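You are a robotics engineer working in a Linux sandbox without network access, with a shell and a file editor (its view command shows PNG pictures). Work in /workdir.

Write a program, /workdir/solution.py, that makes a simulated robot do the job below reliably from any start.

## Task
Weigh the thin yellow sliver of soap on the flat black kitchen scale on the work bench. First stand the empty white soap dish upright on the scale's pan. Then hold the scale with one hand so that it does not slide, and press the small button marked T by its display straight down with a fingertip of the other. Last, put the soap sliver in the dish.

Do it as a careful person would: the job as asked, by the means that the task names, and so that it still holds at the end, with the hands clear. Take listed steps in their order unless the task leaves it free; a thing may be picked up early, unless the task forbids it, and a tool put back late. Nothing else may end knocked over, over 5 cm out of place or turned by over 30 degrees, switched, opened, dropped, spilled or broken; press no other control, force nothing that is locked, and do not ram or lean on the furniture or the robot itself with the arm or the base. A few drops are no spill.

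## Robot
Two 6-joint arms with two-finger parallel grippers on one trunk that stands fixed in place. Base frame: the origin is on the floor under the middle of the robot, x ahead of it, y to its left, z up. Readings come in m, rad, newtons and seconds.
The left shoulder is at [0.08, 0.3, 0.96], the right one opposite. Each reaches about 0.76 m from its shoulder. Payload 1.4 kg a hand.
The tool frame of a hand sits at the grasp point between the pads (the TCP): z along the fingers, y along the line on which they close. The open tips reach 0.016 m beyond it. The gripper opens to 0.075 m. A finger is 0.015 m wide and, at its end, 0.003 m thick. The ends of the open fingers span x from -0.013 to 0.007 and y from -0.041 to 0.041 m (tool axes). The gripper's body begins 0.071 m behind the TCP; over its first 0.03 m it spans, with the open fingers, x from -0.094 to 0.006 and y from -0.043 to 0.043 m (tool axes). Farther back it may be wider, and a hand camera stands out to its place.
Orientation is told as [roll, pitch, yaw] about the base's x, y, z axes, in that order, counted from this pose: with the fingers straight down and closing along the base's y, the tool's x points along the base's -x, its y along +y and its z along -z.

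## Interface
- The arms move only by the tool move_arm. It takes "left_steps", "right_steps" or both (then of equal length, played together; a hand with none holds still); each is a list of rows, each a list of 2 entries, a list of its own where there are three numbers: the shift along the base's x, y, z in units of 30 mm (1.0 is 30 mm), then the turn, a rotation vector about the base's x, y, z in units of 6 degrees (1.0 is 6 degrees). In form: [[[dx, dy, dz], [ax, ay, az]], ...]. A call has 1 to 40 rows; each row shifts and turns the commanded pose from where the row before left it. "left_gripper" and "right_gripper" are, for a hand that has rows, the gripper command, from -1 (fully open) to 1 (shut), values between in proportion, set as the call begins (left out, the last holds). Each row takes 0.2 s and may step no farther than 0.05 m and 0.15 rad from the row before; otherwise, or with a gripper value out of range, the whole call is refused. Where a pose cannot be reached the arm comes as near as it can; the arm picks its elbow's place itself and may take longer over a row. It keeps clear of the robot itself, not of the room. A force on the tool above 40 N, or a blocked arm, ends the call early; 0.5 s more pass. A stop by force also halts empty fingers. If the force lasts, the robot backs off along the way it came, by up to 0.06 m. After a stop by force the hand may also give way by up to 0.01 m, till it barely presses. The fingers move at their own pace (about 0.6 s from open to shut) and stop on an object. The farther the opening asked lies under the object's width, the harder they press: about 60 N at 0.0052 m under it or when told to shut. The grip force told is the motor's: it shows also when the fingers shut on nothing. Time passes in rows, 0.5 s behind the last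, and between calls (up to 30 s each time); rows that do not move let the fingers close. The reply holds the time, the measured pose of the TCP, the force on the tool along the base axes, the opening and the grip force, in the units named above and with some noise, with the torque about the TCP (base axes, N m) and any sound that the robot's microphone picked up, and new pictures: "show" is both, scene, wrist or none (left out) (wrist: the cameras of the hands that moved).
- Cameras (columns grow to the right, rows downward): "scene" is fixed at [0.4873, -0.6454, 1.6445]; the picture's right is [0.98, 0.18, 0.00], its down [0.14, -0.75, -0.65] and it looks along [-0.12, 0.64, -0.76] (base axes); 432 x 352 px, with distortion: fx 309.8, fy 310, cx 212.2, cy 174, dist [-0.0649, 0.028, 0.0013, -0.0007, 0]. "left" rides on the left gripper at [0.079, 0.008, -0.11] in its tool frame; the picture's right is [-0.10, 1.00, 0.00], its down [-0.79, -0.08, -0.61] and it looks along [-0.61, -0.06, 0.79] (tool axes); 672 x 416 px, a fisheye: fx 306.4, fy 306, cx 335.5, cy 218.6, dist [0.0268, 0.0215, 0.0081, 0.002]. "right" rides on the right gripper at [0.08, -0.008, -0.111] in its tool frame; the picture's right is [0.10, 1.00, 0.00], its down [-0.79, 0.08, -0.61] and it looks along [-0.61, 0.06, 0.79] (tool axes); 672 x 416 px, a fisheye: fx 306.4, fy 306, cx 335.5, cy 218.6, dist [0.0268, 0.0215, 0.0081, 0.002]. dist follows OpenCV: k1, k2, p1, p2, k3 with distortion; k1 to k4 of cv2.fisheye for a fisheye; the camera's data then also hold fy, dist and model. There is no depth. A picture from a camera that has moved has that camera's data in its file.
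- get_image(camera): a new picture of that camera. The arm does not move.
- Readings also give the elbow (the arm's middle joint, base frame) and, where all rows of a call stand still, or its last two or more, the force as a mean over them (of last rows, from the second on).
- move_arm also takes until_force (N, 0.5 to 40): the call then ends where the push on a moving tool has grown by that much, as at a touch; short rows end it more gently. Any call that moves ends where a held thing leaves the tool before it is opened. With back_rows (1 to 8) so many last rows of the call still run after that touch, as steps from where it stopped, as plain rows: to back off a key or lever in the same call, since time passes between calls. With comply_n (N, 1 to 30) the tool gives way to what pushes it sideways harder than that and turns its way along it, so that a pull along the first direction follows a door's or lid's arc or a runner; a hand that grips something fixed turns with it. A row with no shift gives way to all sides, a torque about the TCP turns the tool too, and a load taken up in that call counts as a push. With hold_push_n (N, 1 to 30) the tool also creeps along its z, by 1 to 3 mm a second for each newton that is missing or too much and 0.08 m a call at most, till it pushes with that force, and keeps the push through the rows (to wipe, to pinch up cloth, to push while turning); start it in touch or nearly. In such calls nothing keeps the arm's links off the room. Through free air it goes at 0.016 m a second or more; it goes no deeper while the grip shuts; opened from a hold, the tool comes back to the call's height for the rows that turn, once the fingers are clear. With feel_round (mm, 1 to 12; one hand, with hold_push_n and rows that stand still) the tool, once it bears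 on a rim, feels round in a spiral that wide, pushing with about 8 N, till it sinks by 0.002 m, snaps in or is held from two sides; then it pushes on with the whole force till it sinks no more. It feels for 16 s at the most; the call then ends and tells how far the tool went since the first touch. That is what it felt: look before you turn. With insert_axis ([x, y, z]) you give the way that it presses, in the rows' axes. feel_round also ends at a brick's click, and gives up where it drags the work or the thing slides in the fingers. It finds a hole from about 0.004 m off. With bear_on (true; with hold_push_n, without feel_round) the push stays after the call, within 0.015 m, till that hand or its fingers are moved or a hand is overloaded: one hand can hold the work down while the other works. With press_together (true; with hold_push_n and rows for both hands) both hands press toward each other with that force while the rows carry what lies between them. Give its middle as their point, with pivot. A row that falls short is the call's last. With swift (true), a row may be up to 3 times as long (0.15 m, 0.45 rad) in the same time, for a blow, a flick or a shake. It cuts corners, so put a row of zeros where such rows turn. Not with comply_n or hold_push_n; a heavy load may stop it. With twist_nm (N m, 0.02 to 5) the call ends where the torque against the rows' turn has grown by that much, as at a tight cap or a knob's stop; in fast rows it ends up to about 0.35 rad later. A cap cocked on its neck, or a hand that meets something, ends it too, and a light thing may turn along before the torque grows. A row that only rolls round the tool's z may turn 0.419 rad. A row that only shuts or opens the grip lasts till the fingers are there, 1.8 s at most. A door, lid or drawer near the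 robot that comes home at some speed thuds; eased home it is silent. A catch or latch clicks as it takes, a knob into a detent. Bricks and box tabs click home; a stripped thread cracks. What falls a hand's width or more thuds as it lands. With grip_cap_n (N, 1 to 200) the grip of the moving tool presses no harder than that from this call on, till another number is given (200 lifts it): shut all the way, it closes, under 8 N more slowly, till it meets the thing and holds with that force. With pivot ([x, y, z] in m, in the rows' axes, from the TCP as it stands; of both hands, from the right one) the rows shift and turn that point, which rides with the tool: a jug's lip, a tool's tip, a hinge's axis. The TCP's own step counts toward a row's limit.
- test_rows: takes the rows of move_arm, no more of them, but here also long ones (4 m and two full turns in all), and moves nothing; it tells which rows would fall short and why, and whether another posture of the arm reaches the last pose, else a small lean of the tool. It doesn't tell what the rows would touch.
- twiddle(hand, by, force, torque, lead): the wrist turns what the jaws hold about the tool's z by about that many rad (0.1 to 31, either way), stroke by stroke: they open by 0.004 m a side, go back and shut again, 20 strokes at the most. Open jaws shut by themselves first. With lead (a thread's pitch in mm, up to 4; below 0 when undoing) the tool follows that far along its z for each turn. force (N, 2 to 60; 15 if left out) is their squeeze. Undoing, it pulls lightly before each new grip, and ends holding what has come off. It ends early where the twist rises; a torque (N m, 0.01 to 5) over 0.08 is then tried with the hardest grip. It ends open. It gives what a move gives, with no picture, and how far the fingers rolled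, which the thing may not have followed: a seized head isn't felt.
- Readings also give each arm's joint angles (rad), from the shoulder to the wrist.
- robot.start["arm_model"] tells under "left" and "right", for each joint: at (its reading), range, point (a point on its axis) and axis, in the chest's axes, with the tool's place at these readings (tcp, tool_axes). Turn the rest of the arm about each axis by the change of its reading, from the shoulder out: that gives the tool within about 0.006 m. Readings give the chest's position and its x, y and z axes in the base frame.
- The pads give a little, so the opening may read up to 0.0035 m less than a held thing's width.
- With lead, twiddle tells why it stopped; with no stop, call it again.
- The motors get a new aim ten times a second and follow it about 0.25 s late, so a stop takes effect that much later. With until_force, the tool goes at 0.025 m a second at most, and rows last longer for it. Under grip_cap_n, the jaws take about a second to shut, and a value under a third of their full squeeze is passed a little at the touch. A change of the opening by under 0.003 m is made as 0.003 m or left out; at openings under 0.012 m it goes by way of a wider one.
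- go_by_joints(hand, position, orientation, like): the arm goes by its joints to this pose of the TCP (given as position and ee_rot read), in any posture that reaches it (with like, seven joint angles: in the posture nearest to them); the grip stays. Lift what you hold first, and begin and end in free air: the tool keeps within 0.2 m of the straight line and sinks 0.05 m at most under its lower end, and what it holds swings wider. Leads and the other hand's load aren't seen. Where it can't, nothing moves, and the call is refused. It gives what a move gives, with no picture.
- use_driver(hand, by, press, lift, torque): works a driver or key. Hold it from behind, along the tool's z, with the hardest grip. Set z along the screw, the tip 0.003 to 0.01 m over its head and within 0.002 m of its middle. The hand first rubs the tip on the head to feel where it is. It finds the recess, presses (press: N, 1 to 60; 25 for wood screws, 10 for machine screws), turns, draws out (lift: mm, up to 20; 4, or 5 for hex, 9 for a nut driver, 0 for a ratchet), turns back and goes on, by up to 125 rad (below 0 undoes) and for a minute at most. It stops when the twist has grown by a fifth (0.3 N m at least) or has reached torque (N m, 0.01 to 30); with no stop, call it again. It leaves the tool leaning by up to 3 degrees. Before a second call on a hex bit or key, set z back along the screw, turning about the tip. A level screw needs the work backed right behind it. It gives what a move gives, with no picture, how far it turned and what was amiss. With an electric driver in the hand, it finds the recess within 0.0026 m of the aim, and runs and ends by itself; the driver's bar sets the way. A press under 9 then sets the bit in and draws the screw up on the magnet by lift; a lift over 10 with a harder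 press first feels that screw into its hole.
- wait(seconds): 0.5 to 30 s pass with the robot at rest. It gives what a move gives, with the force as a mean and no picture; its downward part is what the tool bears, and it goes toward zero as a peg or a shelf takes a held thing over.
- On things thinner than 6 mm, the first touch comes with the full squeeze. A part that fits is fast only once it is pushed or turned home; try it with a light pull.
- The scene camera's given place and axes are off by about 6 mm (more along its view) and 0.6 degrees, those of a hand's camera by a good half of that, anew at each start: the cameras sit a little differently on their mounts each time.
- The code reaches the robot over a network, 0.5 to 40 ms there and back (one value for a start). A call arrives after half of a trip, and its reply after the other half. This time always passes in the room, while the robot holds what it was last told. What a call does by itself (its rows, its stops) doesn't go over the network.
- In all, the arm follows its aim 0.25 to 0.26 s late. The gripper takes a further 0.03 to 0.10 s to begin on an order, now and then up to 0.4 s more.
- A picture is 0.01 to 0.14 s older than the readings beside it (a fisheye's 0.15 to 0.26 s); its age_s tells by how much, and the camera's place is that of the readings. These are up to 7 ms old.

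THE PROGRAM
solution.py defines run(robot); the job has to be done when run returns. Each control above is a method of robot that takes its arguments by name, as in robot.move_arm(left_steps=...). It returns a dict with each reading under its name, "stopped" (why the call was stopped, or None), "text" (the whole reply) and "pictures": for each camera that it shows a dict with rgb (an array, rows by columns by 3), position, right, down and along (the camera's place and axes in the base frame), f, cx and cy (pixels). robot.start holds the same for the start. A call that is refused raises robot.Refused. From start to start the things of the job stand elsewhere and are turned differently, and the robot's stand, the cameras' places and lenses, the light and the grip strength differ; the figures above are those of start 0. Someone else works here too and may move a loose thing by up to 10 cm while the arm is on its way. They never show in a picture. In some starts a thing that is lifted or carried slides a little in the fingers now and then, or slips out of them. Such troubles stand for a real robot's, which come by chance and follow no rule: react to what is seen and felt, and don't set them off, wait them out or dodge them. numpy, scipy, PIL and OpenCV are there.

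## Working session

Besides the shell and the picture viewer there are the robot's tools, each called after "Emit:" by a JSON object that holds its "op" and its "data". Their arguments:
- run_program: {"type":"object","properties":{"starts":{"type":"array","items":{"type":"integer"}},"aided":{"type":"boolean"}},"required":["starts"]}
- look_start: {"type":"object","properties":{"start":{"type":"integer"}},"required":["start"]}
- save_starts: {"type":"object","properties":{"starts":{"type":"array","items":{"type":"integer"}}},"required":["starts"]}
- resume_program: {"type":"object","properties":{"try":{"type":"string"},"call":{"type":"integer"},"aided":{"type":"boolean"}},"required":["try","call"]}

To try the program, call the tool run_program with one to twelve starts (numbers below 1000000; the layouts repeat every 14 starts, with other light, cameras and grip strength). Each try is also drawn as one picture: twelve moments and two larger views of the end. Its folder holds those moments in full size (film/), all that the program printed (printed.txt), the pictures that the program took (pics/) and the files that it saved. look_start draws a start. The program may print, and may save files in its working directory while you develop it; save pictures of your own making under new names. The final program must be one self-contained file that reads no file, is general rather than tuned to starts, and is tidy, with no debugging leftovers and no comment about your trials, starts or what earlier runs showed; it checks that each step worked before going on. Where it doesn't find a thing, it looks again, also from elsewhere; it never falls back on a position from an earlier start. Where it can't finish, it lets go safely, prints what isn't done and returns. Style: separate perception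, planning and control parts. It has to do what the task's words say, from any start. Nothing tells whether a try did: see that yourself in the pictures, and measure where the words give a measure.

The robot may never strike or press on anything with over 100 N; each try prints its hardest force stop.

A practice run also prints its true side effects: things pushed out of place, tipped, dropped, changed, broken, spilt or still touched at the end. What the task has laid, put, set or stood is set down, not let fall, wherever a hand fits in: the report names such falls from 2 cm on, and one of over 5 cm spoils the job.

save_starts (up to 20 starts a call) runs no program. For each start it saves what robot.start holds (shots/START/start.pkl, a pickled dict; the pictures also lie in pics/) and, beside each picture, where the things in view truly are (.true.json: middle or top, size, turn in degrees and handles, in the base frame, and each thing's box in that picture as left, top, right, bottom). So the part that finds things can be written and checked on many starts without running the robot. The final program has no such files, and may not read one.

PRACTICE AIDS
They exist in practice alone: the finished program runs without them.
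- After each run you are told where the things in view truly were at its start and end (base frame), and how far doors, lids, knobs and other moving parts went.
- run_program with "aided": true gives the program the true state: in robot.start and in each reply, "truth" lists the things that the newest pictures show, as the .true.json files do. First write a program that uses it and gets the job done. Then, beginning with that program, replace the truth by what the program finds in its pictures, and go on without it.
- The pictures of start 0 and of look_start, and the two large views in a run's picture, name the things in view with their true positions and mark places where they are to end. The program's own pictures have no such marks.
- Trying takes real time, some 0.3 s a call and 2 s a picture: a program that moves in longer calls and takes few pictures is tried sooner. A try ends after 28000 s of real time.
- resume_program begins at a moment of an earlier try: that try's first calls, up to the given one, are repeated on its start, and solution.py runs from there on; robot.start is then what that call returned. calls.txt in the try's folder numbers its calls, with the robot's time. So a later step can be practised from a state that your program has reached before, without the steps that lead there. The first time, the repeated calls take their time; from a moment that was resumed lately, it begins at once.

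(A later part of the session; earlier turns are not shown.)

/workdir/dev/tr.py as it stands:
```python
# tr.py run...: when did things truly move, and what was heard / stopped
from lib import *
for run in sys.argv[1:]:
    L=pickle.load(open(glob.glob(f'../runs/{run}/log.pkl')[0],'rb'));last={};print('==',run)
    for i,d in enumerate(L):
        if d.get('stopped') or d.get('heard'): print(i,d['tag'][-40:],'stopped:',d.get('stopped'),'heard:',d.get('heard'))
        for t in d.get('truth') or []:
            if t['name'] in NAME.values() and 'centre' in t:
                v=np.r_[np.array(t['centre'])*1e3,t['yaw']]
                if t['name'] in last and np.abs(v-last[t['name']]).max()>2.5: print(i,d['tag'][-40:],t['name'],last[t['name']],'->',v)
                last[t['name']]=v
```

Emit:
{"op": "run_program", "data": {"starts": [20,21,22,23,24,25,26,27], "aided": true}}

```text
start 20: the program ran to its end; ended at 187 s after 105 calls; force stops 0; side effects: none; picture: runs/012_start20/film.png
truly, at the start (base frame, m): soap dish middle [0.517, 0.347, 0.883], turned -70.0 degrees; kitchen scale pan top [0.555, -0.042, 0.878], turned -93.0 degrees; kitchen scale middle [0.537, -0.041, 0.869], turned -93.0 degrees; kitchen scale tare button middle [0.448, -0.092, 0.879], slid to -0.0 (shut 0.0, open 0.002); soap sliver middle [0.565, -0.199, 0.866], turned -74.0 degrees; soap dish top [0.517, 0.347, 0.865], turned -70.0 degrees; rechargeable battery middle [0.72, -0.17, 0.885], turned 90.0 degrees; refill pot middle [0.73, -0.41, 0.9], turned 90.0 degrees; rechargeable battery middle [0.7, -0.12, 0.885], turned 90.0 degrees; carbon monoxide alarm middle [0.751, -0.281, 0.899], turned -100.0 degrees; alarm test button middle [0.753, -0.262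, 0.937], slid to -0.0 (shut 0.0, open 0.003); travel pot middle [0.71, -0.495, 0.892], turned 90.0 degrees; pegs drawer middle [0.582, 0.67, 0.665], slid to 0.0 (shut 0.0, open 0.35); plasters drawer middle [0.582, -0.57, 0.665], slid to 0.0 (shut 0.0, open 0.35); rechargeable battery middle [0.72, -0.07, 0.885], turned 90.0 degrees; folded glasses middle [0.71, 0.44, 0.881], turned -98.0 degrees
truly, at the end (base frame, m): soap dish middle [0.558, -0.043, 0.901], turned -145.0 degrees; kitchen scale pan top [0.555, -0.042, 0.878], turned -93.0 degrees; kitchen scale middle [0.537, -0.041, 0.869], turned -93.0 degrees; kitchen scale tare button middle [0.448, -0.092, 0.879], slid to -0.0 (shut 0.0, open 0.002); soap sliver middle [0.558, -0.045, 0.888], turned 30.0 degrees; soap dish top [0.558, -0.043, 0.883], turned -145.0 degrees
truly, parts that move: kitchen scale tare button slides from 0 (shut) to 2 (open) mm: -0 at the start, -0 to 2 on the way, -0 at the end; alarm test button slides from 0 (shut) to 3 (open) mm: -0 at the start, -0 to -0 on the way, -0 at the end; pegs drawer slides from 0 (shut) to 350 (open) mm: 0 at the start, 0 to 0 on the way, 0 at the end; plasters drawer slides from 0 (shut) to 350 (open) mm: 0 at the start, 0 to 0 on the way, 0 at the end; ultrasonic start button slides from 0 (shut) to 3 (open) mm: -0 at the start, -0 to -0 on the way, -0 at the end; dental drawer slides from 0 (shut) to 350 (open) mm: 0 at the start, 0 to 0 on the way, 0 at the end; alarm battery contact slides from 0 (shut) to 2 (open) mm: -0 at the start, -0 to -0 on the way, -0 at the end; alarm battery cover turns from 0 (shut) to 165 (open) degrees: 165 at the start, 165 to 165 on the way, 165 at the end
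Trouble: the scale or the dish was moved
Trouble: the scale or the dish was moved
Done: the soap lies in the dish on the tared scale.

start 21: the program ran to its end; ended at 135 s after 86 calls; force stops 0; side effects: none; picture: runs/012_start21/film.png
truly, at the start (base frame, m): soap dish middle [0.362, 0.23, 0.883], turned -161.0 degrees; kitchen scale pan top [0.488, -0.02, 0.878], turned -90.0 degrees; kitchen scale middle [0.47, -0.02, 0.869], turned -90.0 degrees; kitchen scale tare button middle [0.384, -0.075, 0.879], slid to -0.0 (shut 0.0, open 0.002); soap sliver middle [0.42, -0.251, 0.866], turned -115.0 degrees; soap dish top [0.362, 0.23, 0.865], turned -161.0 degrees; folded glasses middle [0.61, 0.39, 0.881], turned -98.0 degrees; measuring jug middle [0.65, 0.2, 0.932], turned -170.0 degrees; gum shield middle [0.713, 0.306, 0.867], turned 110.0 degrees; silver bangle middle [0.72, 0.4, 0.865], turned 90.0 degrees; ultrasonic start button middle [0.797, 0.32, 0.91], slid to -0.0 (shut 0.0, open 0.003); rechargeable battery middle [0.6, -0.17, 0.885], turned 90.0 degrees; rechargeable battery middle [0.62, -0.22, 0.885], turned 90.0 degrees; rechargeable battery middle [0.62, -0.02, 0.885], turned 90.0 degrees; carbon monoxide alarm middle [0.651, -0.331, 0.899], turned -100.0 degrees; alarm test button middle [0.653, -0.312, 0.937], slid to -0.0 (shut 0.0, open 0.003)
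truly, at the end (base frame, m): soap dish middle [0.489, -0.023, 0.901], turned -151.0 degrees; kitchen scale pan top [0.488, -0.02, 0.878], turned -90.0 degrees; kitchen scale middle [0.47, -0.02, 0.869], turned -90.0 degrees; kitchen scale tare button middle [0.384, -0.075, 0.879], slid to -0.0 (shut 0.0, open 0.002); soap sliver middle [0.49, -0.021, 0.888], turned -148.0 degrees; soap dish top [0.489, -0.023, 0.883], turned -151.0 degrees; folded glasses middle [0.61, 0.39, 0.881], turned -98.0 degrees; refill pot middle [0.63, -0.46, 0.9], turned 90.0 degrees; travel pot middle [0.61, -0.545, 0.892], turned 90.0 degrees; alarm test button middle [0.653, -0.312, 0.937], slid to -0.0 (shut 0.0, open 0.003); carbon monoxide alarm middle [0.651, -0.331, 0.899], turned -100.0 degrees
truly, parts that move: kitchen scale tare button slides from 0 (shut) to 2 (open) mm: -0 at the start, -0 to 2 on the way, -0 at the end; ultrasonic start button slides from 0 (shut) to 3 (open) mm: -0 at the start, -0 to -0 on the way, -0 at the end; alarm test button slides from 0 (shut) to 3 (open) mm: -0 at the start, -0 to -0 on the way, -0 at the end; dental drawer slides from 0 (shut) to 350 (open) mm: 0 at the start, 0 to 0 on the way, 0 at the end; alarm battery contact slides from 0 (shut) to 2 (open) mm: -0 at the start, -0 to -0 on the way, -0 at the end; alarm battery cover turns from 0 (shut) to 165 (open) degrees: 165 at the start, 165 to 165 on the way, 165 at the end
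Done: the soap lies in the dish on the tared scale.

start 22: the program ran to its end; ended at 138 s after 90 calls; force stops 0; side effects: none; picture: runs/012_start22/film.png
truly, at the start (base frame, m): soap dish middle [0.509, 0.152, 0.883], turned -2.0 degrees; kitchen scale pan top [0.588, -0.02, 0.878], turned -90.0 degrees; kitchen scale middle [0.57, -0.02, 0.869], turned -90.0 degrees; kitchen scale tare button middle [0.484, -0.075, 0.879], slid to -0.0 (shut 0.0, open 0.002); soap sliver middle [0.529, -0.185, 0.866], turned -22.0 degrees; soap dish top [0.509, 0.152, 0.865], turned -2.0 degrees; folded glasses middle [0.71, 0.39, 0.881], turned -98.0 degrees; rechargeable battery middle [0.7, -0.17, 0.885], turned 90.0 degrees; rechargeable battery middle [0.72, -0.22, 0.885], turned 90.0 degrees; carbon monoxide alarm middle [0.751, -0.331, 0.899], turned -100.0 degrees; alarm test button middle [0.753, -0.312, 0.937], slid to -0.0 (shut 0.0, open 0.003); rechargeable battery middle [0.72, -0.12, 0.885], turned 90.0 degrees; refill pot middle [0.73, -0.46, 0.9], turned 90.0 degrees; measuring jug middle [0.75, 0.2, 0.932], turned -170.0 degrees; rechargeable battery middle [0.7, -0.07, 0.885], turned 90.0 degrees; travel pot middle [0.71, -0.545, 0.892], turned 90.0 degrees
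truly, at the end (base frame, m): soap dish middle [0.592, -0.019, 0.901], turned 23.0 degrees; kitchen scale pan top [0.588, -0.02, 0.878], turned -90.0 degrees; kitchen scale middle [0.57, -0.02, 0.869], turned -90.0 degrees; kitchen scale tare button middle [0.484, -0.075, 0.879], slid to -0.0 (shut 0.0, open 0.002); soap sliver middle [0.595, -0.022, 0.888], turned 30.0 degrees; soap dish top [0.592, -0.019, 0.883], turned 23.0 degrees
truly, parts that move: kitchen scale tare button slides from 0 (shut) to 2 (open) mm: -0 at the start, -0 to 2 on the way, -0 at the end; alarm test button slides from 0 (shut) to 3 (open) mm: -0 at the start, -0 to -0 on the way, -0 at the end; dental drawer slides from 0 (shut) to 350 (open) mm: 0 at the start, 0 to 0 on the way, 0 at the end; alarm battery contact slides from 0 (shut) to 2 (open) mm: -0 at the start, -0 to -0 on the way, -0 at the end; alarm battery cover turns from 0 (shut) to 165 (open) degrees: 165 at the start, 165 to 165 on the way, 165 at the end; tester probe arm turns from 0 (shut) to 105 (open) degrees: 100 at the start, 100 to 100 on the way, 100 at the end
Done: the soap lies in the dish on the tared scale.

start 23: the program ran to its end; ended at 179 s after 118 calls; force stops 0; side effects: none; picture: runs/012_start23/film.png
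truly, at the start (base frame, m): soap dish middle [0.458, 0.232, 0.883], turned -23.0 degrees; kitchen scale pan top [0.503, -0.071, 0.878], turned -78.0 degrees; kitchen scale middle [0.485, -0.075, 0.869], turned -78.0 degrees; kitchen scale tare button middle [0.413, -0.147, 0.879], slid to -0.0 (shut 0.0, open 0.002); soap sliver middle [0.46, -0.292, 0.866], turned -106.0 degrees; soap dish top [0.458, 0.232, 0.865], turned -23.0 degrees; rechargeable battery middle [0.65, -0.22, 0.885], turned 90.0 degrees; rechargeable battery middle [0.67, -0.27, 0.885], turned 90.0 degrees; rechargeable battery middle [0.67, -0.17, 0.885], turned 90.0 degrees; rechargeable battery middle [0.65, -0.12, 0.885], turned 90.0 degrees; carbon monoxide alarm middle [0.701, -0.381, 0.899], turned -100.0 degrees; alarm test button middle [0.703, -0.362, 0.937], slid to -0.0 (shut 0.0, open 0.003); folded glasses middle [0.66, 0.34, 0.881], turned -98.0 degrees; refill pot middle [0.68, -0.51, 0.9], turned 90.0 degrees; rechargeable battery middle [0.67, -0.07, 0.885], turned 90.0 degrees; dental drawer middle [0.532, -0.05, 0.665], slid to 0.0 (shut 0.0, open 0.35)
truly, at the end (base frame, m): soap dish middle [0.504, -0.074, 0.901], turned 23.0 degrees; kitchen scale pan top [0.503, -0.071, 0.878], turned -78.0 degrees; kitchen scale middle [0.485, -0.075, 0.869], turned -78.0 degrees; kitchen scale tare button middle [0.413, -0.147, 0.879], slid to -0.0 (shut 0.0, open 0.002); soap sliver middle [0.502, -0.075, 0.888], turned -157.0 degrees; soap dish top [0.504, -0.074, 0.883], turned 23.0 degrees; folded glasses middle [0.66, 0.34, 0.881], turned -98.0 degrees
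truly, parts that move: kitchen scale tare button slides from 0 (shut) to 2 (open) mm: -0 at the start, -0 to 2 on the way, -0 at the end; alarm test button slides from 0 (shut) to 3 (open) mm: -0 at the start, -0 to -0 on the way, -0 at the end; dental drawer slides from 0 (shut) to 350 (open) mm: 0 at the start, 0 to 0 on the way, 0 at the end; ultrasonic start button slides from 0 (shut) to 3 (open) mm: -0 at the start, -0 to -0 on the way, -0 at the end; alarm battery contact slides from 0 (shut) to 2 (open) mm: -0 at the start, -0 to -0 on the way, -0 at the end; alarm battery cover turns from 0 (shut) to 165 (open) degrees: 165 at the start, 165 to 165 on the way, 165 at the end; tester contact slides from 0 (shut) to 2 (open) mm: -0 at the start, -0 to -0 on the way, -0 at the end; tester probe arm turns from 0 (shut) to 105 (open) degrees: 100 at the start, 100 to 100 on the way, 100 at the end
Trouble: stopped in row 9 (right hand): the held thing left the tool; the commanded pose is now the measured one
Done: the soap lies in the dish on the tared scale.

start 24: the program ran to its end; ended at 138 s after 88 calls; force stops 0; side effects: none; picture: runs/012_start24/film.png
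truly, at the start (base frame, m): soap dish middle [0.507, 0.18, 0.883], turned -62.0 degrees; kitchen scale pan top [0.555, -0.017, 0.878], turned -77.0 degrees; kitchen scale middle [0.537, -0.021, 0.869], turned -77.0 degrees; kitchen scale tare button middle [0.466, -0.094, 0.879], slid to -0.0 (shut 0.0, open 0.002); soap sliver middle [0.519, -0.181, 0.866], turned -132.0 degrees; soap dish top [0.507, 0.18, 0.865], turned -62.0 degrees; folded glasses middle [0.71, 0.39, 0.881], turned -98.0 degrees; rechargeable battery middle [0.7, -0.17, 0.885], turned 90.0 degrees; rechargeable battery middle [0.72, -0.22, 0.885], turned 90.0 degrees; carbon monoxide alarm middle [0.751, -0.331, 0.899], turned -100.0 degrees; alarm test button middle [0.753, -0.312, 0.937], slid to -0.0 (shut 0.0, open 0.003); rechargeable battery middle [0.72, -0.12, 0.885], turned 90.0 degrees; refill pot middle [0.73, -0.46, 0.9], turned 90.0 degrees; measuring jug middle [0.75, 0.2, 0.932], turned -170.0 degrees; rechargeable battery middle [0.7, -0.07, 0.885], turned 90.0 degrees; travel pot middle [0.71, -0.545, 0.892], turned 90.0 degrees
truly, at the end (base frame, m): soap dish middle [0.555, -0.018, 0.901], turned -146.0 degrees; kitchen scale pan top [0.555, -0.017, 0.878], turned -77.0 degrees; kitchen scale middle [0.537, -0.021, 0.869], turned -77.0 degrees; kitchen scale tare button middle [0.466, -0.094, 0.879], slid to -0.0 (shut 0.0, open 0.002); soap sliver middle [0.558, -0.015, 0.888], turned -144.0 degrees; soap dish top [0.555, -0.018, 0.883], turned -146.0 degrees
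truly, parts that move: kitchen scale tare button slides from 0 (shut) to 2 (open) mm: -0 at the start, -0 to 2 on the way, -0 at the end; alarm test button slides from 0 (shut) to 3 (open) mm: -0 at the start, -0 to -0 on the way, -0 at the end; dental drawer slides from 0 (shut) to 350 (open) mm: 0 at the start, 0 to 0 on the way, 0 at the end; alarm battery contact slides from 0 (shut) to 2 (open) mm: -0 at the start, -0 to -0 on the way, -0 at the end; alarm battery cover turns from 0 (shut) to 165 (open) degrees: 165 at the start, 165 to 165 on the way, 165 at the end
Done: the soap lies in the dish on the tared scale.

start 25: the program ran to its end; ended at 139 s after 90 calls; force stops 0; side effects: none; picture: runs/012_start25/film.png
truly, at the start (base frame, m): soap dish middle [0.5, 0.258, 0.883], turned 4.0 degrees; kitchen scale pan top [0.491, -0.016, 0.878], turned -85.0 degrees; kitchen scale middle [0.473, -0.018, 0.869], turned -85.0 degrees; kitchen scale tare button middle [0.392, -0.081, 0.879], slid to -0.0 (shut 0.0, open 0.002); soap sliver middle [0.556, -0.245, 0.866], turned 58.0 degrees; soap dish top [0.5, 0.258, 0.865], turned 4.0 degrees; folded glasses middle [0.66, 0.39, 0.881], turned -98.0 degrees; rechargeable battery middle [0.67, -0.22, 0.885], turned 90.0 degrees; rechargeable battery middle [0.65, -0.17, 0.885], turned 90.0 degrees; carbon monoxide alarm middle [0.701, -0.331, 0.899], turned -100.0 degrees; alarm test button middle [0.703, -0.312, 0.937], slid to -0.0 (shut 0.0, open 0.003); refill pot middle [0.68, -0.46, 0.9], turned 90.0 degrees; measuring jug middle [0.7, 0.2, 0.932], turned -170.0 degrees; rechargeable battery middle [0.67, -0.12, 0.885], turned 90.0 degrees; rechargeable battery middle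 [0.65, -0.07, 0.885], turned 90.0 degrees; travel pot middle [0.66, -0.545, 0.892], turned 90.0 degrees
truly, at the end (base frame, m): soap dish middle [0.492, -0.017, 0.901], turned 32.0 degrees; kitchen scale pan top [0.491, -0.016, 0.878], turned -85.0 degrees; kitchen scale middle [0.473, -0.018, 0.869], turned -85.0 degrees; kitchen scale tare button middle [0.392, -0.081, 0.879], slid to -0.0 (shut 0.0, open 0.002); soap sliver middle [0.493, -0.016, 0.888], turned 33.0 degrees; soap dish top [0.492, -0.017, 0.883], turned 32.0 degrees; folded glasses middle [0.66, 0.39, 0.881], turned -98.0 degrees
truly, parts that move: kitchen scale tare button slides from 0 (shut) to 2 (open) mm: -0 at the start, -0 to 2 on the way, -0 at the end; alarm test button slides from 0 (shut) to 3 (open) mm: -0 at the start, -0 to -0 on the way, -0 at the end; ultrasonic start button slides from 0 (shut) to 3 (open) mm: -0 at the start, -0 to -0 on the way, -0 at the end; dental drawer slides from 0 (shut) to 350 (open) mm: 0 at the start, 0 to 0 on the way, 0 at the end; alarm battery contact slides from 0 (shut) to 2 (open) mm: -0 at the start, -0 to -0 on the way, -0 at the end; alarm battery cover turns from 0 (shut) to 165 (open) degrees: 165 at the start, 165 to 165 on the way, 165 at the end
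Done: the soap lies in the dish on the tared scale.

start 26: the program ran to its end; ended at 143 s after 92 calls; force stops 0; side effects: none; picture: runs/012_start26/film.png
truly, at the start (base frame, m): soap dish middle [0.464, 0.206, 0.883], turned 7.0 degrees; kitchen scale pan top [0.588, -0.02, 0.878], turned -90.0 degrees; kitchen scale middle [0.57, -0.02, 0.869], turned -90.0 degrees; kitchen scale tare button middle [0.484, -0.075, 0.879], slid to -0.0 (shut 0.0, open 0.002); soap sliver middle [0.425, -0.257, 0.866], turned -139.0 degrees; soap dish top [0.464, 0.206, 0.865], turned 7.0 degrees; folded glasses middle [0.71, 0.39, 0.881], turned -98.0 degrees; measuring jug middle [0.75, 0.2, 0.932], turned -170.0 degrees; rechargeable battery middle [0.7, -0.17, 0.885], turned 90.0 degrees; dental drawer middle [0.582, 0.0, 0.665], slid to 0.0 (shut 0.0, open 0.35); gum shield middle [0.813, 0.306, 0.867], turned 110.0 degrees; rechargeable battery middle [0.72, -0.22, 0.885], turned 90.0 degrees; pegs drawer middle [0.582, 0.62, 0.665], slid to 0.0 (shut 0.0, open 0.35); silver bangle middle [0.82, 0.4, 0.865], turned 90.0 degrees; carbon monoxide alarm middle [0.751, -0.331, 0.899], turned -100.0 degrees; alarm test button middle [0.753, -0.312, 0.937], slid to -0.0 (shut 0.0, open 0.003)
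truly, at the end (base frame, m): soap dish middle [0.597, -0.026, 0.901], turned 23.0 degrees; kitchen scale pan top [0.588, -0.02, 0.878], turned -90.0 degrees; kitchen scale middle [0.57, -0.02, 0.869], turned -90.0 degrees; kitchen scale tare button middle [0.484, -0.075, 0.879], slid to -0.0 (shut 0.0, open 0.002); soap sliver middle [0.596, -0.025, 0.888], turned -156.0 degrees; soap dish top [0.597, -0.026, 0.883], turned 23.0 degrees
truly, parts that move: kitchen scale tare button slides from 0 (shut) to 2 (open) mm: -0 at the start, -0 to 2 on the way, -0 at the end; dental drawer slides from 0 (shut) to 350 (open) mm: 0 at the start, 0 to 0 on the way, 0 at the end; pegs drawer slides from 0 (shut) to 350 (open) mm: 0 at the start, 0 to 0 on the way, 0 at the end; alarm test button slides from 0 (shut) to 3 (open) mm: -0 at the start, -0 to -0 on the way, -0 at the end; tester probe arm turns from 0 (shut) to 105 (open) degrees: 100 at the start, 100 to 100 on the way, 100 at the end
Done: the soap lies in the dish on the tared scale.

start 27: the program ran to its end; ended at 203 s after 127 calls; force stops 0; side effects: none; picture: runs/012_start27/film.png
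truly, at the start (base frame, m): soap dish middle [0.445, 0.207, 0.883], turned 138.0 degrees; kitchen scale pan top [0.588, -0.07, 0.878], turned -90.0 degrees; kitchen scale middle [0.57, -0.07, 0.869], turned -90.0 degrees; kitchen scale tare button middle [0.484, -0.125, 0.879], slid to -0.0 (shut 0.0, open 0.002); soap sliver middle [0.453, -0.283, 0.866], turned 164.0 degrees; rechargeable battery middle [0.7, -0.22, 0.885], turned 90.0 degrees; rechargeable battery middle [0.72, -0.27, 0.885], turned 90.0 degrees; rechargeable battery middle [0.72, -0.17, 0.885], turned 90.0 degrees; rechargeable battery middle [0.7, -0.12, 0.885], turned 90.0 degrees; carbon monoxide alarm middle [0.751, -0.381, 0.899], turned -100.0 degrees; alarm test button middle [0.753, -0.362, 0.937], slid to -0.0 (shut 0.0, open 0.003); dental drawer middle [0.582, -0.05, 0.665], slid to 0.0 (shut 0.0, open 0.35); refill pot middle [0.73, -0.51, 0.9], turned 90.0 degrees; folded glasses middle [0.71, 0.34, 0.881], turned -98.0 degrees; rechargeable battery middle [0.72, -0.07, 0.885], turned 90.0 degrees; travel pot middle [0.71, -0.595, 0.892], turned 90.0 degrees
truly, at the end (base frame, m): soap dish middle [0.587, -0.072, 0.901], turned 23.0 degrees; kitchen scale pan top [0.588, -0.07, 0.878], turned -90.0 degrees; kitchen scale middle [0.57, -0.07, 0.869], turned -90.0 degrees; kitchen scale tare button middle [0.484, -0.125, 0.879], slid to -0.0 (shut 0.0, open 0.002); soap sliver middle [0.59, -0.072, 0.888], turned -156.0 degrees; soap dish top [0.587, -0.072, 0.883], turned 23.0 degrees
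truly, parts that move: kitchen scale tare button slides from 0 (shut) to 2 (open) mm: -0 at the start, -0 to 2 on the way, -0 at the end; alarm test button slides from 0 (shut) to 3 (open) mm: -0 at the start, -0 to -0 on the way, -0 at the end; dental drawer slides from 0 (shut) to 350 (open) mm: 0 at the start, 0 to 0 on the way, 0 at the end; ultrasonic start button slides from 0 (shut) to 3 (open) mm: -0 at the start, -0 to -0 on the way, -0 at the end; alarm battery contact slides from 0 (shut) to 2 (open) mm: -0 at the start, -0 to -0 on the way, -0 at the end; alarm battery cover turns from 0 (shut) to 165 (open) degrees: 165 at the start, 165 to 165 on the way, 165 at the end
Trouble: stopped in row 12 (left hand): the held thing left the tool; the commanded pose is now the measured one
Trouble: stopped in row 1 (right hand): the held thing left the tool; the commanded pose is now the measured one
Done: the soap lies in the dish on the tared scale.
```

```bash
cd /workdir/dev; python tr.py 012_start23 | grep -v 'stand_dish' | cut -c1-170; python tr.py 012_start27 | cut -c1-170; python tr.py 012_start20 | grep -v 'stand_dish\|lay_soap'; grep -A3 -B3 'accept [1-9]' ../runs/012_start20/events.txt
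```

```text
== 012_start23
56 ton.touch_scale.touch_down.sink.straight stopped: None heard: click
84 lay_soap.take.straight soap sliver [ 462. -293.  866. -107.] -> [ 461. -293.  890. -107.]
86 lay_soap.bring.carry stopped: stopped in row 9 (right hand): the held thing left the tool; the commanded pose is now the measured one heard: None
86 lay_soap.bring.carry soap sliver [ 461. -293.  890. -107.] -> [ 489. -218.  866. -158.]
105 lay_soap.take.straight soap sliver [ 489. -217.  866. -158.] -> [ 486. -218.  887. -158.]
106 lay_soap.take.settle.straight soap sliver [ 486. -218.  887. -158.] -> [ 491. -217.  896. -158.]
108 lay_soap.bring.carry soap sliver [ 491. -217.  896. -158.] -> [ 501.  -74.  954. -155.]
110 lay_soap.straight soap sliver [ 501.  -74.  954. -155.] -> [ 501.  -72.  917. -156.]
111 lay_soap.settle.straight soap sliver [ 501.  -72.  917. -156.] -> [ 502.  -73.  920. -157.]
112 lay_soap.straight soap sliver [ 502.  -73.  920. -157.] -> [ 502.  -74.  892. -157.]
== 012_start27
12 stand_dish.take.straight soap dish [444. 206. 884. 139.] -> [445. 206. 897. 137.]
13 stand_dish.take.settle.straight soap dish [445. 206. 897. 137.] -> [447. 206. 905. 137.]
15 stand_dish.bring.carry stopped: stopped in row 12 (left hand): the held thing left the tool; the commanded pose is now the measured one heard: None
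15 stand_dish.bring.carry soap dish [447. 206. 905. 137.] -> [490. 141. 883. 102.]
30 stand_dish.take.straight soap dish [490. 140. 884. 103.] -> [489. 138. 899. 103.]
31 stand_dish.take.settle.straight soap dish [489. 138. 899. 103.] -> [490. 137. 908. 103.]
33 stand_dish.bring.carry soap dish [490. 137. 908. 103.] -> [585. -68. 919.  26.]
36 stand_dish.set_down.straight soap dish [587. -70. 919.  26.] -> [585. -71. 912.  23.]
37 d_dish.set_down.touch_down.sink.straight soap dish [585. -71. 912.  23.] -> [584. -71. 908.  23.]
69 ton.touch_scale.touch_down.sink.straight stopped: None heard: click
94 lay_soap.take.straight soap sliver [ 453. -283.  866.  164.] -> [ 452. -283.  891.  164.]
96 lay_soap.bring.carry stopped: stopped in row 1 (right hand): the held thing left the tool; the commanded pose is now the measured one heard: None
96 lay_soap.bring.carry soap sliver [ 452. -283.  891.  164.] -> [ 452. -283.  866.  168.]
114 lay_soap.take.straight soap sliver [ 452. -283.  866.  168.] -> [ 452. -283.  891.  168.]
116 lay_soap.bring.carry soap sliver [ 452. -283.  891.  168.] -> [ 586.  -75.  961. -157.]
117 lay_soap.bring.carry.settle.straight soap sliver [ 586.  -75.  961. -157.] -> [ 586.  -71.  959. -156.]
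119 lay_soap.straight soap sliver [ 586.  -71.  959. -156.] -> [ 589.  -72.  922. -155.]
120 lay_soap.settle.straight soap sliver [ 589.  -72.  922. -155.] -> [ 590.  -72.  919. -156.]
121 lay_soap.settle.straight soap sliver [ 590.  -72.  919. -156.] -> [ 592.  -71.  922. -156.]
122 lay_soap.straight soap sliver [ 592.  -71.  922. -156.] -> [ 591.  -71.  891. -156.]
123 lay_soap.release.grip soap sliver [ 591.  -71.  891. -156.] -> [ 590.  -72.  888. -156.]
== 012_start20
67 ton.touch_scale.touch_down.sink.straight stopped: None heard: click
33 sight left scale v0.84 s0.79 lv0 tilt0 [544.7 -48.2]
33 accept 0 bench856.2
33 sight left dish v0.88 s0.73 lv18 tilt0 [568.4 -50.3]
33 accept 21 bench856.4
36 sight right scale v0.73 s1.00 lv0 tilt0 [543.1 -43.8]
36 accept 0 bench856.5
36 sight right dish v1.00 s0.94 lv18 tilt0 [564.2 -47.1]
36 accept 21 bench856.6
36 soap_in_dish False
39 sight left scale v0.71 s1.00 lv0 tilt0 [542.4 -43.4]
39 accept 0 bench856.6
41 sight left scale v0.84 s0.78 lv0 tilt0 [543.4 -45.8]
41 accept 0 bench856.1
41 sight left dish v0.86 s0.72 lv18 tilt0 [568.3 -47.9]
41 accept 20 bench856.2
44 sight right scale v0.72 s1.00 lv0 tilt0 [543.5 -43.9]
44 accept 0 bench856.3
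44 sight right dish v1.00 s0.92 lv18 tilt0 [564.2 -46.5]
44 accept 20 bench856.4
44 soap_in_dish False
47 sight left scale v0.72 s1.00 lv0 tilt0 [543.2 -42.5]
47 accept 0 bench856.4
```

View /workdir/runs/012_start27/film.png

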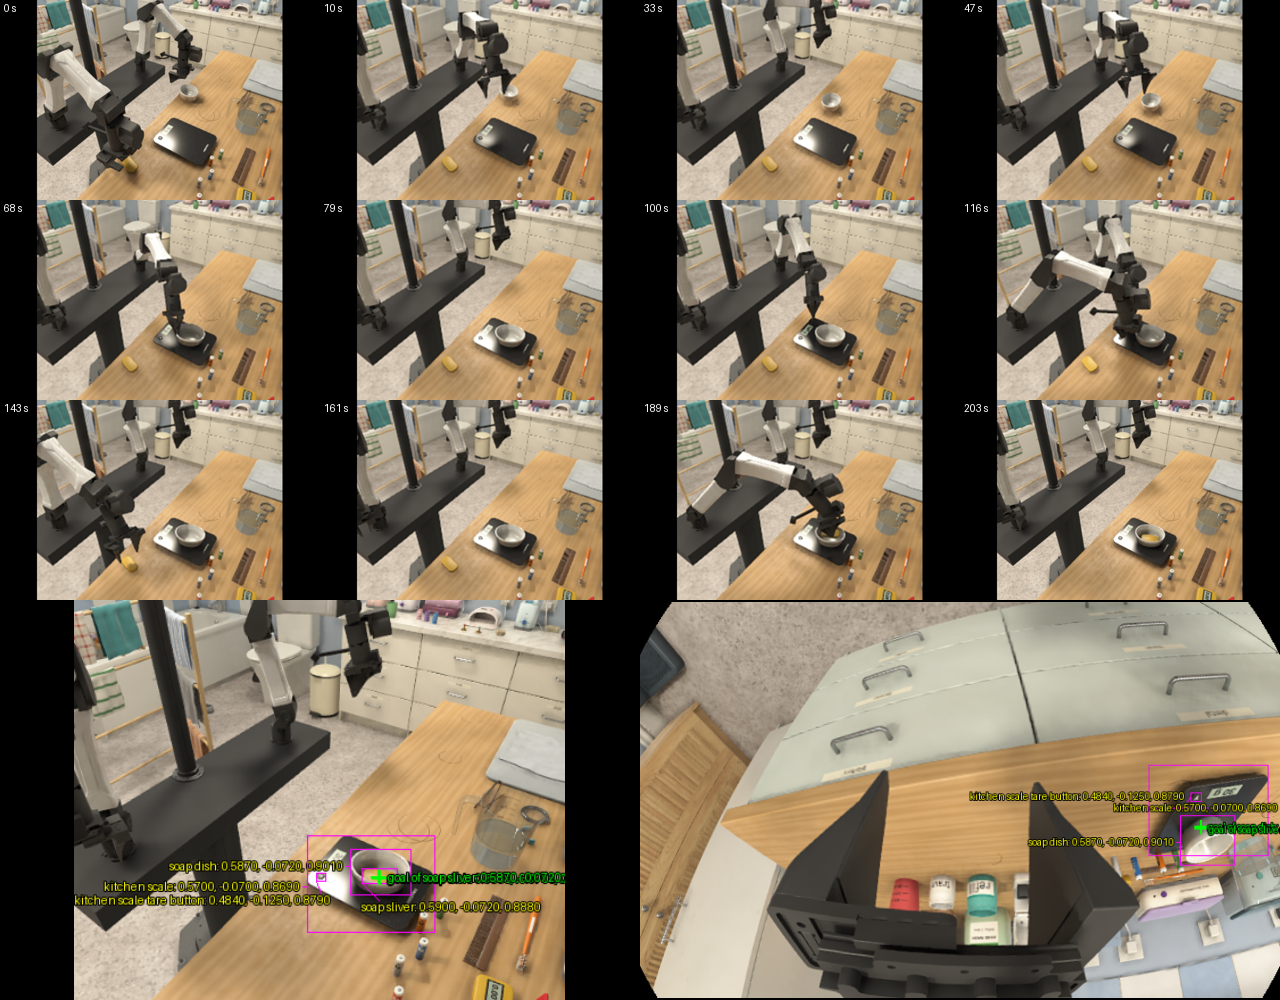

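```bash
cd /workdir/dev; ls; wc -l parts/*; cat parts/p5_job.py
```

```text
a1.py
a10.py
a2.py
a3.py
a4.py
a5.py
a6.py
a7.py
a8.py
a9.py
base.py
build.sh
cam.py
clr.py
dishK.pkl
dishviews.pkl
ev.sh
fit0.py
kin.py
lib.py
list.py
m0.png
m1.png
m2.png
m3.png
mock.py
parts
poses.pkl
rp.py
show.py
t1.py
t10.py
t11.py
t12.py
t13.py
t14.py
t15.py
t2.py
t3.py
t4.py
t5.py
t6.py
t7.py
t8.py
t9.py
tr.py
w.png
x1.py
x2.py
  262 parts/p1_geometry.py
  576 parts/p2_perception.py
  330 parts/p3_planning.py
  147 parts/p4_control.py
  319 parts/p5_job.py
   32 parts/p9_dev.py
 1666 total
# ======================================================================================
# The job: its steps, the check after each of them, and what to do when one fails
# ======================================================================================

class Trouble(Exception):
    """A step did not work out."""


MISHAPS = (Trouble, NoWay, Stopped)
VIEW_DISTANCE = {Scale: 0.27, Dish: 0.22, Soap: 0.22}
GRIP_WIDTH = {Dish: (0.002, 0.016), Soap: (0.030, 0.050)}
GRIP_FORCE = {Dish: 200, Soap: 18}
HOLD_FORCE = 9.0
PRESS_FORCES = (7, 10, 14, 19, 25, 32)


class Job:
    MOST_STEPS = 16

    def __init__(self, robot):
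        chains = {hand: Chain(robot.start, hand) for hand in HANDS}
        readings = {hand: Reading.of(robot.start, hand, chains[hand]) for hand in HANDS}
        pictures = {hand: Picture(hand, robot.start["pictures"][hand], readings) for hand in HANDS}
        self.world = World(chains, pictures)
        self.planner = Planner(self.world)
        self.arms = Arms(robot, self.world, self.planner)
        self.uncalibrated = [hand for hand in HANDS if not self.world.calibrate_mount(pictures[hand])]
        self.picture = None  # the one in which a thing was last seen
        self.taken_from = {}  # by hand: its pose when it took what it holds
        self.stood = self.pressed = self.tared = False

    # ---- looking

    def see(self, picture, thing):
        """Look for a thing around its known place; tells how far it has moved, or None where it is not seen."""
        sighting = self.world.sight(picture, thing)
        if sighting is None:
            return None
        self.picture = picture
        return self.world.accept(sighting)

    def confirm(self, picture, thing):
        """See a thing in a picture, or else with the scene camera; tells how far it has moved."""
        moved = self.see(picture, thing)
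        if moved is None:
            moved = self.see(self.arms.picture("scene"), thing)
        if moved is None:
            raise Trouble(f"the {thing.name} is not where it was")
        return moved

    def look(self, hand, thing):
        """See a thing from near by, if need be from several sides; tells whether it was there."""
        for veer in (0.0, 0.0, 0.5, -0.5):
            self.visit(hand, self.planner.view(hand, self.world.pose_of(thing)[:3, 3], VIEW_DISTANCE[thing], veer))
            moved = self.see(self.arms.picture(hand), thing)
            if moved is not None and moved < 0.04:
                return True
        return False

    def leads(self, thing):
        """Goes through all ways of spotting a thing, and yields whenever it has a likely place for it."""
        if self.world.knows(thing):
            yield
        self.park(*HANDS)
        yield from self.world.spot(self.arms.picture("scene"), thing, 2)
        for hand, point in self.planner.search_points():
            self.visit(hand, self.planner.view(hand, point, 0.3))
            yield from self.world.spot(self.arms.picture(hand), thing, 1)

    def find(self, thing, hand=None):
        """Have a close look at a thing, wherever it is, with a given hand or the nearer one; tells which."""
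        in_vain = []
        for _ in self.leads(thing):
            point = self.world.pose_of(thing)[:3, 3]
            if all(np.linalg.norm(point - other) > 0.04 for other in in_vain):
                chosen = hand or self.planner.nearer_hand(point)
                if self.look(chosen, thing):
                    return chosen
                in_vain.append(point)
            self.world.forget(thing)
        raise Trouble(f"the {thing.name} was not found")

    def reads_zero(self, hand):
        """Whether the display shows zero, from the last picture or else from better places."""
        zero = self.world.display_is_zero(self.picture)
        for veer in (0.0, -0.4, 0.4):
            if zero is None:
                self.visit(hand, self.planner.view(hand, place(self.world.pose_of(Scale), Scale.display), 0.22, veer))
                if self.see(self.arms.picture(hand), Scale) is not None:
                    zero = self.world.display_is_zero(self.picture)
        if zero is None:
            raise Trouble("the display could not be read")
        return zero

    # ---- moving and handling

    def park(self, *hands):
        goals = {hand: self.planner.parked(hand) for hand in hands}
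        goals = {hand: goal for hand, goal in goals.items()
                 if np.linalg.norm(difference(self.arms.pose(hand), goal)[0]) > 0.05}
        if goals:
            self.arms.transit(goals)

    def visit(self, hand, goal, opening=FULL_OPENING):
        """Take an empty hand to a pose, with the other one out of its way."""
        self.park(other_hand(hand))
        self.arms.transit({hand: goal}, **fingers(hand, opening))

    def hover(self, hand, thing, plan):
        """Bring the fingers over the grip that `plan` gives, and see the thing from there; tells the grip."""
        for _ in range(4):
            grip = plan(hand)
            on_thing = inverse(self.world.pose_of(thing)) @ grip
            self.visit(hand, self.planner.lifted(hand, grip, Planner.HOVER), OPENING[thing])
            moved = self.see(self.arms.picture(hand), thing)
            if moved is None:
                self.find(thing, hand)
            elif moved < 0.008:
                return self.world.pose_of(thing) @ on_thing
        raise Trouble(f"the {thing.name} was not seen under the fingers")

    def take(self, hand, thing, plan):
        """Grip a thing and lift it a little."""
        grip = self.hover(hand, thing, plan)
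        above = shifted(grip, UP * 0.007 * (thing is Soap))
        self.arms.straight(hand, above, 0.008)
        if self.arms.settle(hand, above, 0.002, 3) > 0.007:
            raise Trouble(f"the fingers did not get down around the {thing.name}")
        if thing is Soap:
            self.arms.touch_down(hand, 0.014)
            self.arms.relax(hand)
        low, high = GRIP_WIDTH[thing]
        if not low < self.arms.grip(hand, 0.0, GRIP_FORCE[thing]) < high:
            raise Trouble(f"the fingers did not close on the {thing.name}")
        self.taken_from[hand] = self.arms.pose(hand)
        self.world.pick_up(hand, thing, self.arms.pose(hand), grip)
        lifted = self.planner.lifted(hand, self.arms.pose(hand), 0.028)
        self.arms.straight(hand, lifted, 0.007)
        self.arms.settle(hand, lifted, 0.004, 2)
        self.check_load(hand)

    def holds(self, hand):
        return hand in self.world.held and self.arms.readings[hand].opening > GRIP_WIDTH[self.world.held[hand][0]][0]

    def check_load(self, hand):
        """Make sure that the hand still has its thing, and see how it lies in the fingers; gives the picture."""
        if not self.holds(hand):
            raise Trouble(f"the {self.world.held[hand][0].name} slipped out")
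        picture = self.arms.picture(hand)
        self.world.refit_held(picture)
        return picture

    def carry(self, hand, goal):
        self.arms.follow({hand: self.planner.carriage(hand, self.arms.pose(hand), goal)})
        self.arms.settle(hand, goal, 0.003, 2)
        return self.check_load(hand)

    def bring(self, hand, target, plan):
        """Carry what a hand holds to the pose that `plan` gives, till the thing it goes to is seen there."""
        for _ in range(4):
            if self.confirm(self.carry(hand, plan(hand)), target) < 0.01:
                return
        raise Trouble(f"the {target.name} was not seen under the load")

    def release(self, hand, margin):
        """Let go of a thing where it is, and draw the fingers up out of it."""
        self.world.put_down(hand, self.arms.pose(hand))
        self.arms.grip(hand, self.arms.readings[hand].opening + margin)
        self.arms.lift(hand, 0.055)

    def set_down(self, hand, goal):
        """Lower what a hand holds till it bears on something, and let go of it."""
        self.arms.straight(hand, shifted(goal, UP * 0.008), 0.006)
        if not self.arms.touch_down(hand, 0.04):
            raise Trouble("nothing was felt under the load")
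        self.arms.relax(hand)
        self.release(hand, 0.016)

    def touch_scale(self, hand, goal):
        """Bring a fingertip down on the scale."""
        above = shifted(goal, UP * 0.010)
        self.arms.straight(hand, above, 0.008)
        self.arms.settle(hand, above, 0.0015, 3)
        if not self.arms.touch_down(hand, 0.020):
            raise Trouble(f"the {hand} fingertip did not meet the scale")

    def clear_hands(self):
        """Put back what is held, and take both hands up and away."""
        for hand in HANDS:
            if self.holds(hand):
                self.carry(hand, self.planner.lifted(hand, self.taken_from[hand], 0.028))
                self.set_down(hand, self.taken_from[hand])
            elif hand in self.world.held:
                self.release(hand, 0.0)
            elif self.arms.pose(hand)[2, 3] < self.world.bench + 0.08:
                self.arms.relax(hand)
                self.arms.grip(hand, self.arms.readings[hand].opening + 0.012)
        for hand in sorted(HANDS, key=lambda hand: tilt_of(self.arms.pose(hand)), reverse=True):
            self.park(hand)

    def withdraw(self):
        for _ in range(3):
            try:
                return self.clear_hands()
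            except MISHAPS as mishap:
                print("While withdrawing:", mishap)

    # ---- the steps

    def survey(self):
        self.park(*HANDS)
        for hand in self.uncalibrated:
            self.world.calibrate_mount(self.arms.picture(hand))
        picture = self.arms.picture("scene")
        for thing in (Scale, Dish, Soap):
            next(self.world.spot(picture, thing, 1), None)

    def stand_dish(self):
        hand = self.find(Dish)
        self.find(Scale, hand)
        self.take(hand, Dish, self.planner.dish_grip)
        self.bring(hand, Scale, self.planner.over_pan)
        self.set_down(hand, self.planner.standing(hand))

    def tare(self):
        presser = self.planner.presser()
        holder = other_hand(presser)
        self.hold_scale(holder)
        self.press_button(presser)
        self.park(presser)
        self.arms.relax(holder)
        self.arms.lift(holder, 0.04)
        self.pressed = True

    def hold_scale(self, hand):
        self.find(Scale, hand)
        self.visit(hand, self.planner.lifted(hand, self.planner.holding(hand), 0.07), 0.0)
        picture = self.arms.picture(hand)
        if any((self.see(picture, thing) or 0.0) > 0.012 for thing in (Scale, Dish)):
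            raise Trouble("the scale or the dish was moved")
        hold = self.planner.holding(hand)
        self.touch_scale(hand, hold)
        self.arms.push(hand, hold, HOLD_FORCE)
        astray = place(self.arms.pose(hand), FINGERTIP) - place(hold, FINGERTIP)
        if np.linalg.norm(astray) > 0.014 or self.arms.readings[hand].force[2] < HOLD_FORCE / 2:
            raise Trouble("the holding hand does not bear on the scale")

    def press_button(self, hand):
        press = self.planner.pressing(hand)
        on_scale = inverse(self.world.pose_of(Scale)) @ press
        self.arms.transit({hand: self.planner.lifted(hand, press, 0.035)}, **fingers(hand, 0.0))
        if self.confirm(self.arms.picture(hand), Scale) > 0.012:
            raise Trouble("the scale was moved")
        press, clicks = self.world.pose_of(Scale) @ on_scale, self.arms.clicks
        self.touch_scale(hand, press)
        for force in PRESS_FORCES:
            self.arms.push(hand, press, force)
            if self.arms.clicks > clicks:
                break
        self.arms.relax(hand)
        self.arms.lift(hand, 0.035)
        if self.arms.clicks == clicks:
            raise Trouble("the button did not click")

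    def lay_soap(self):
        hand = self.find(Soap)
        self.take(hand, Soap, self.planner.soap_grip)
        self.bring(hand, Dish, self.planner.over_dish)
        if not self.world.dish_on_pan():
            raise Trouble("the dish was moved from its place on the pan")
        goal = self.planner.laying(hand)
        for height in (0.03, 0.0):
            self.arms.straight(hand, shifted(goal, UP * height), 0.006)
            self.arms.settle(hand, shifted(goal, UP * height), 0.0015, 2)
        self.release(hand, LETTING_GO)

    # ---- the whole

    def due_step(self):
        """Look at the scale, the dish and the display, and tell which step is due; None where all is done."""
        if not self.world.knows(Scale):
            self.find(Scale)
        hand = self.planner.presser()
        self.find(Scale, hand)
        if not self.world.knows(Dish) or self.see(self.picture, Dish) is None:
            self.find(Dish)
        filled = self.world.soap_in_dish(self.picture)
        self.stood = self.world.dish_on_pan()
        if not self.stood:
            if not filled and not self.world.on_scale(Soap):
                self.pressed = self.tared = False
            return self.stand_dish
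        if not self.tared:
            self.tared = self.pressed and self.reads_zero(hand)
        if not self.tared:
            return self.tare
        return None if filled and not self.reads_zero(hand) else self.lay_soap

    def run(self):
        planned = [self.survey, self.stand_dish]
        for _ in range(self.MOST_STEPS):
            try:
                step = planned.pop(0) if planned else self.due_step()
                if step is None:
                    self.withdraw()
                    print("Done: the soap lies in the dish on the tared scale.")
                    return
                step()
            except MISHAPS as mishap:
                print("Trouble:", mishap)
                self.withdraw()
        self.withdraw()
        steps = {"stand the dish on the pan": self.stood, "hold the scale and press T": self.tared,
                 "put the soap in the dish": False}
        print("Not done:", "; ".join(name for name, done in steps.items() if not done))


def run(robot):
    Job(robot).run()
```

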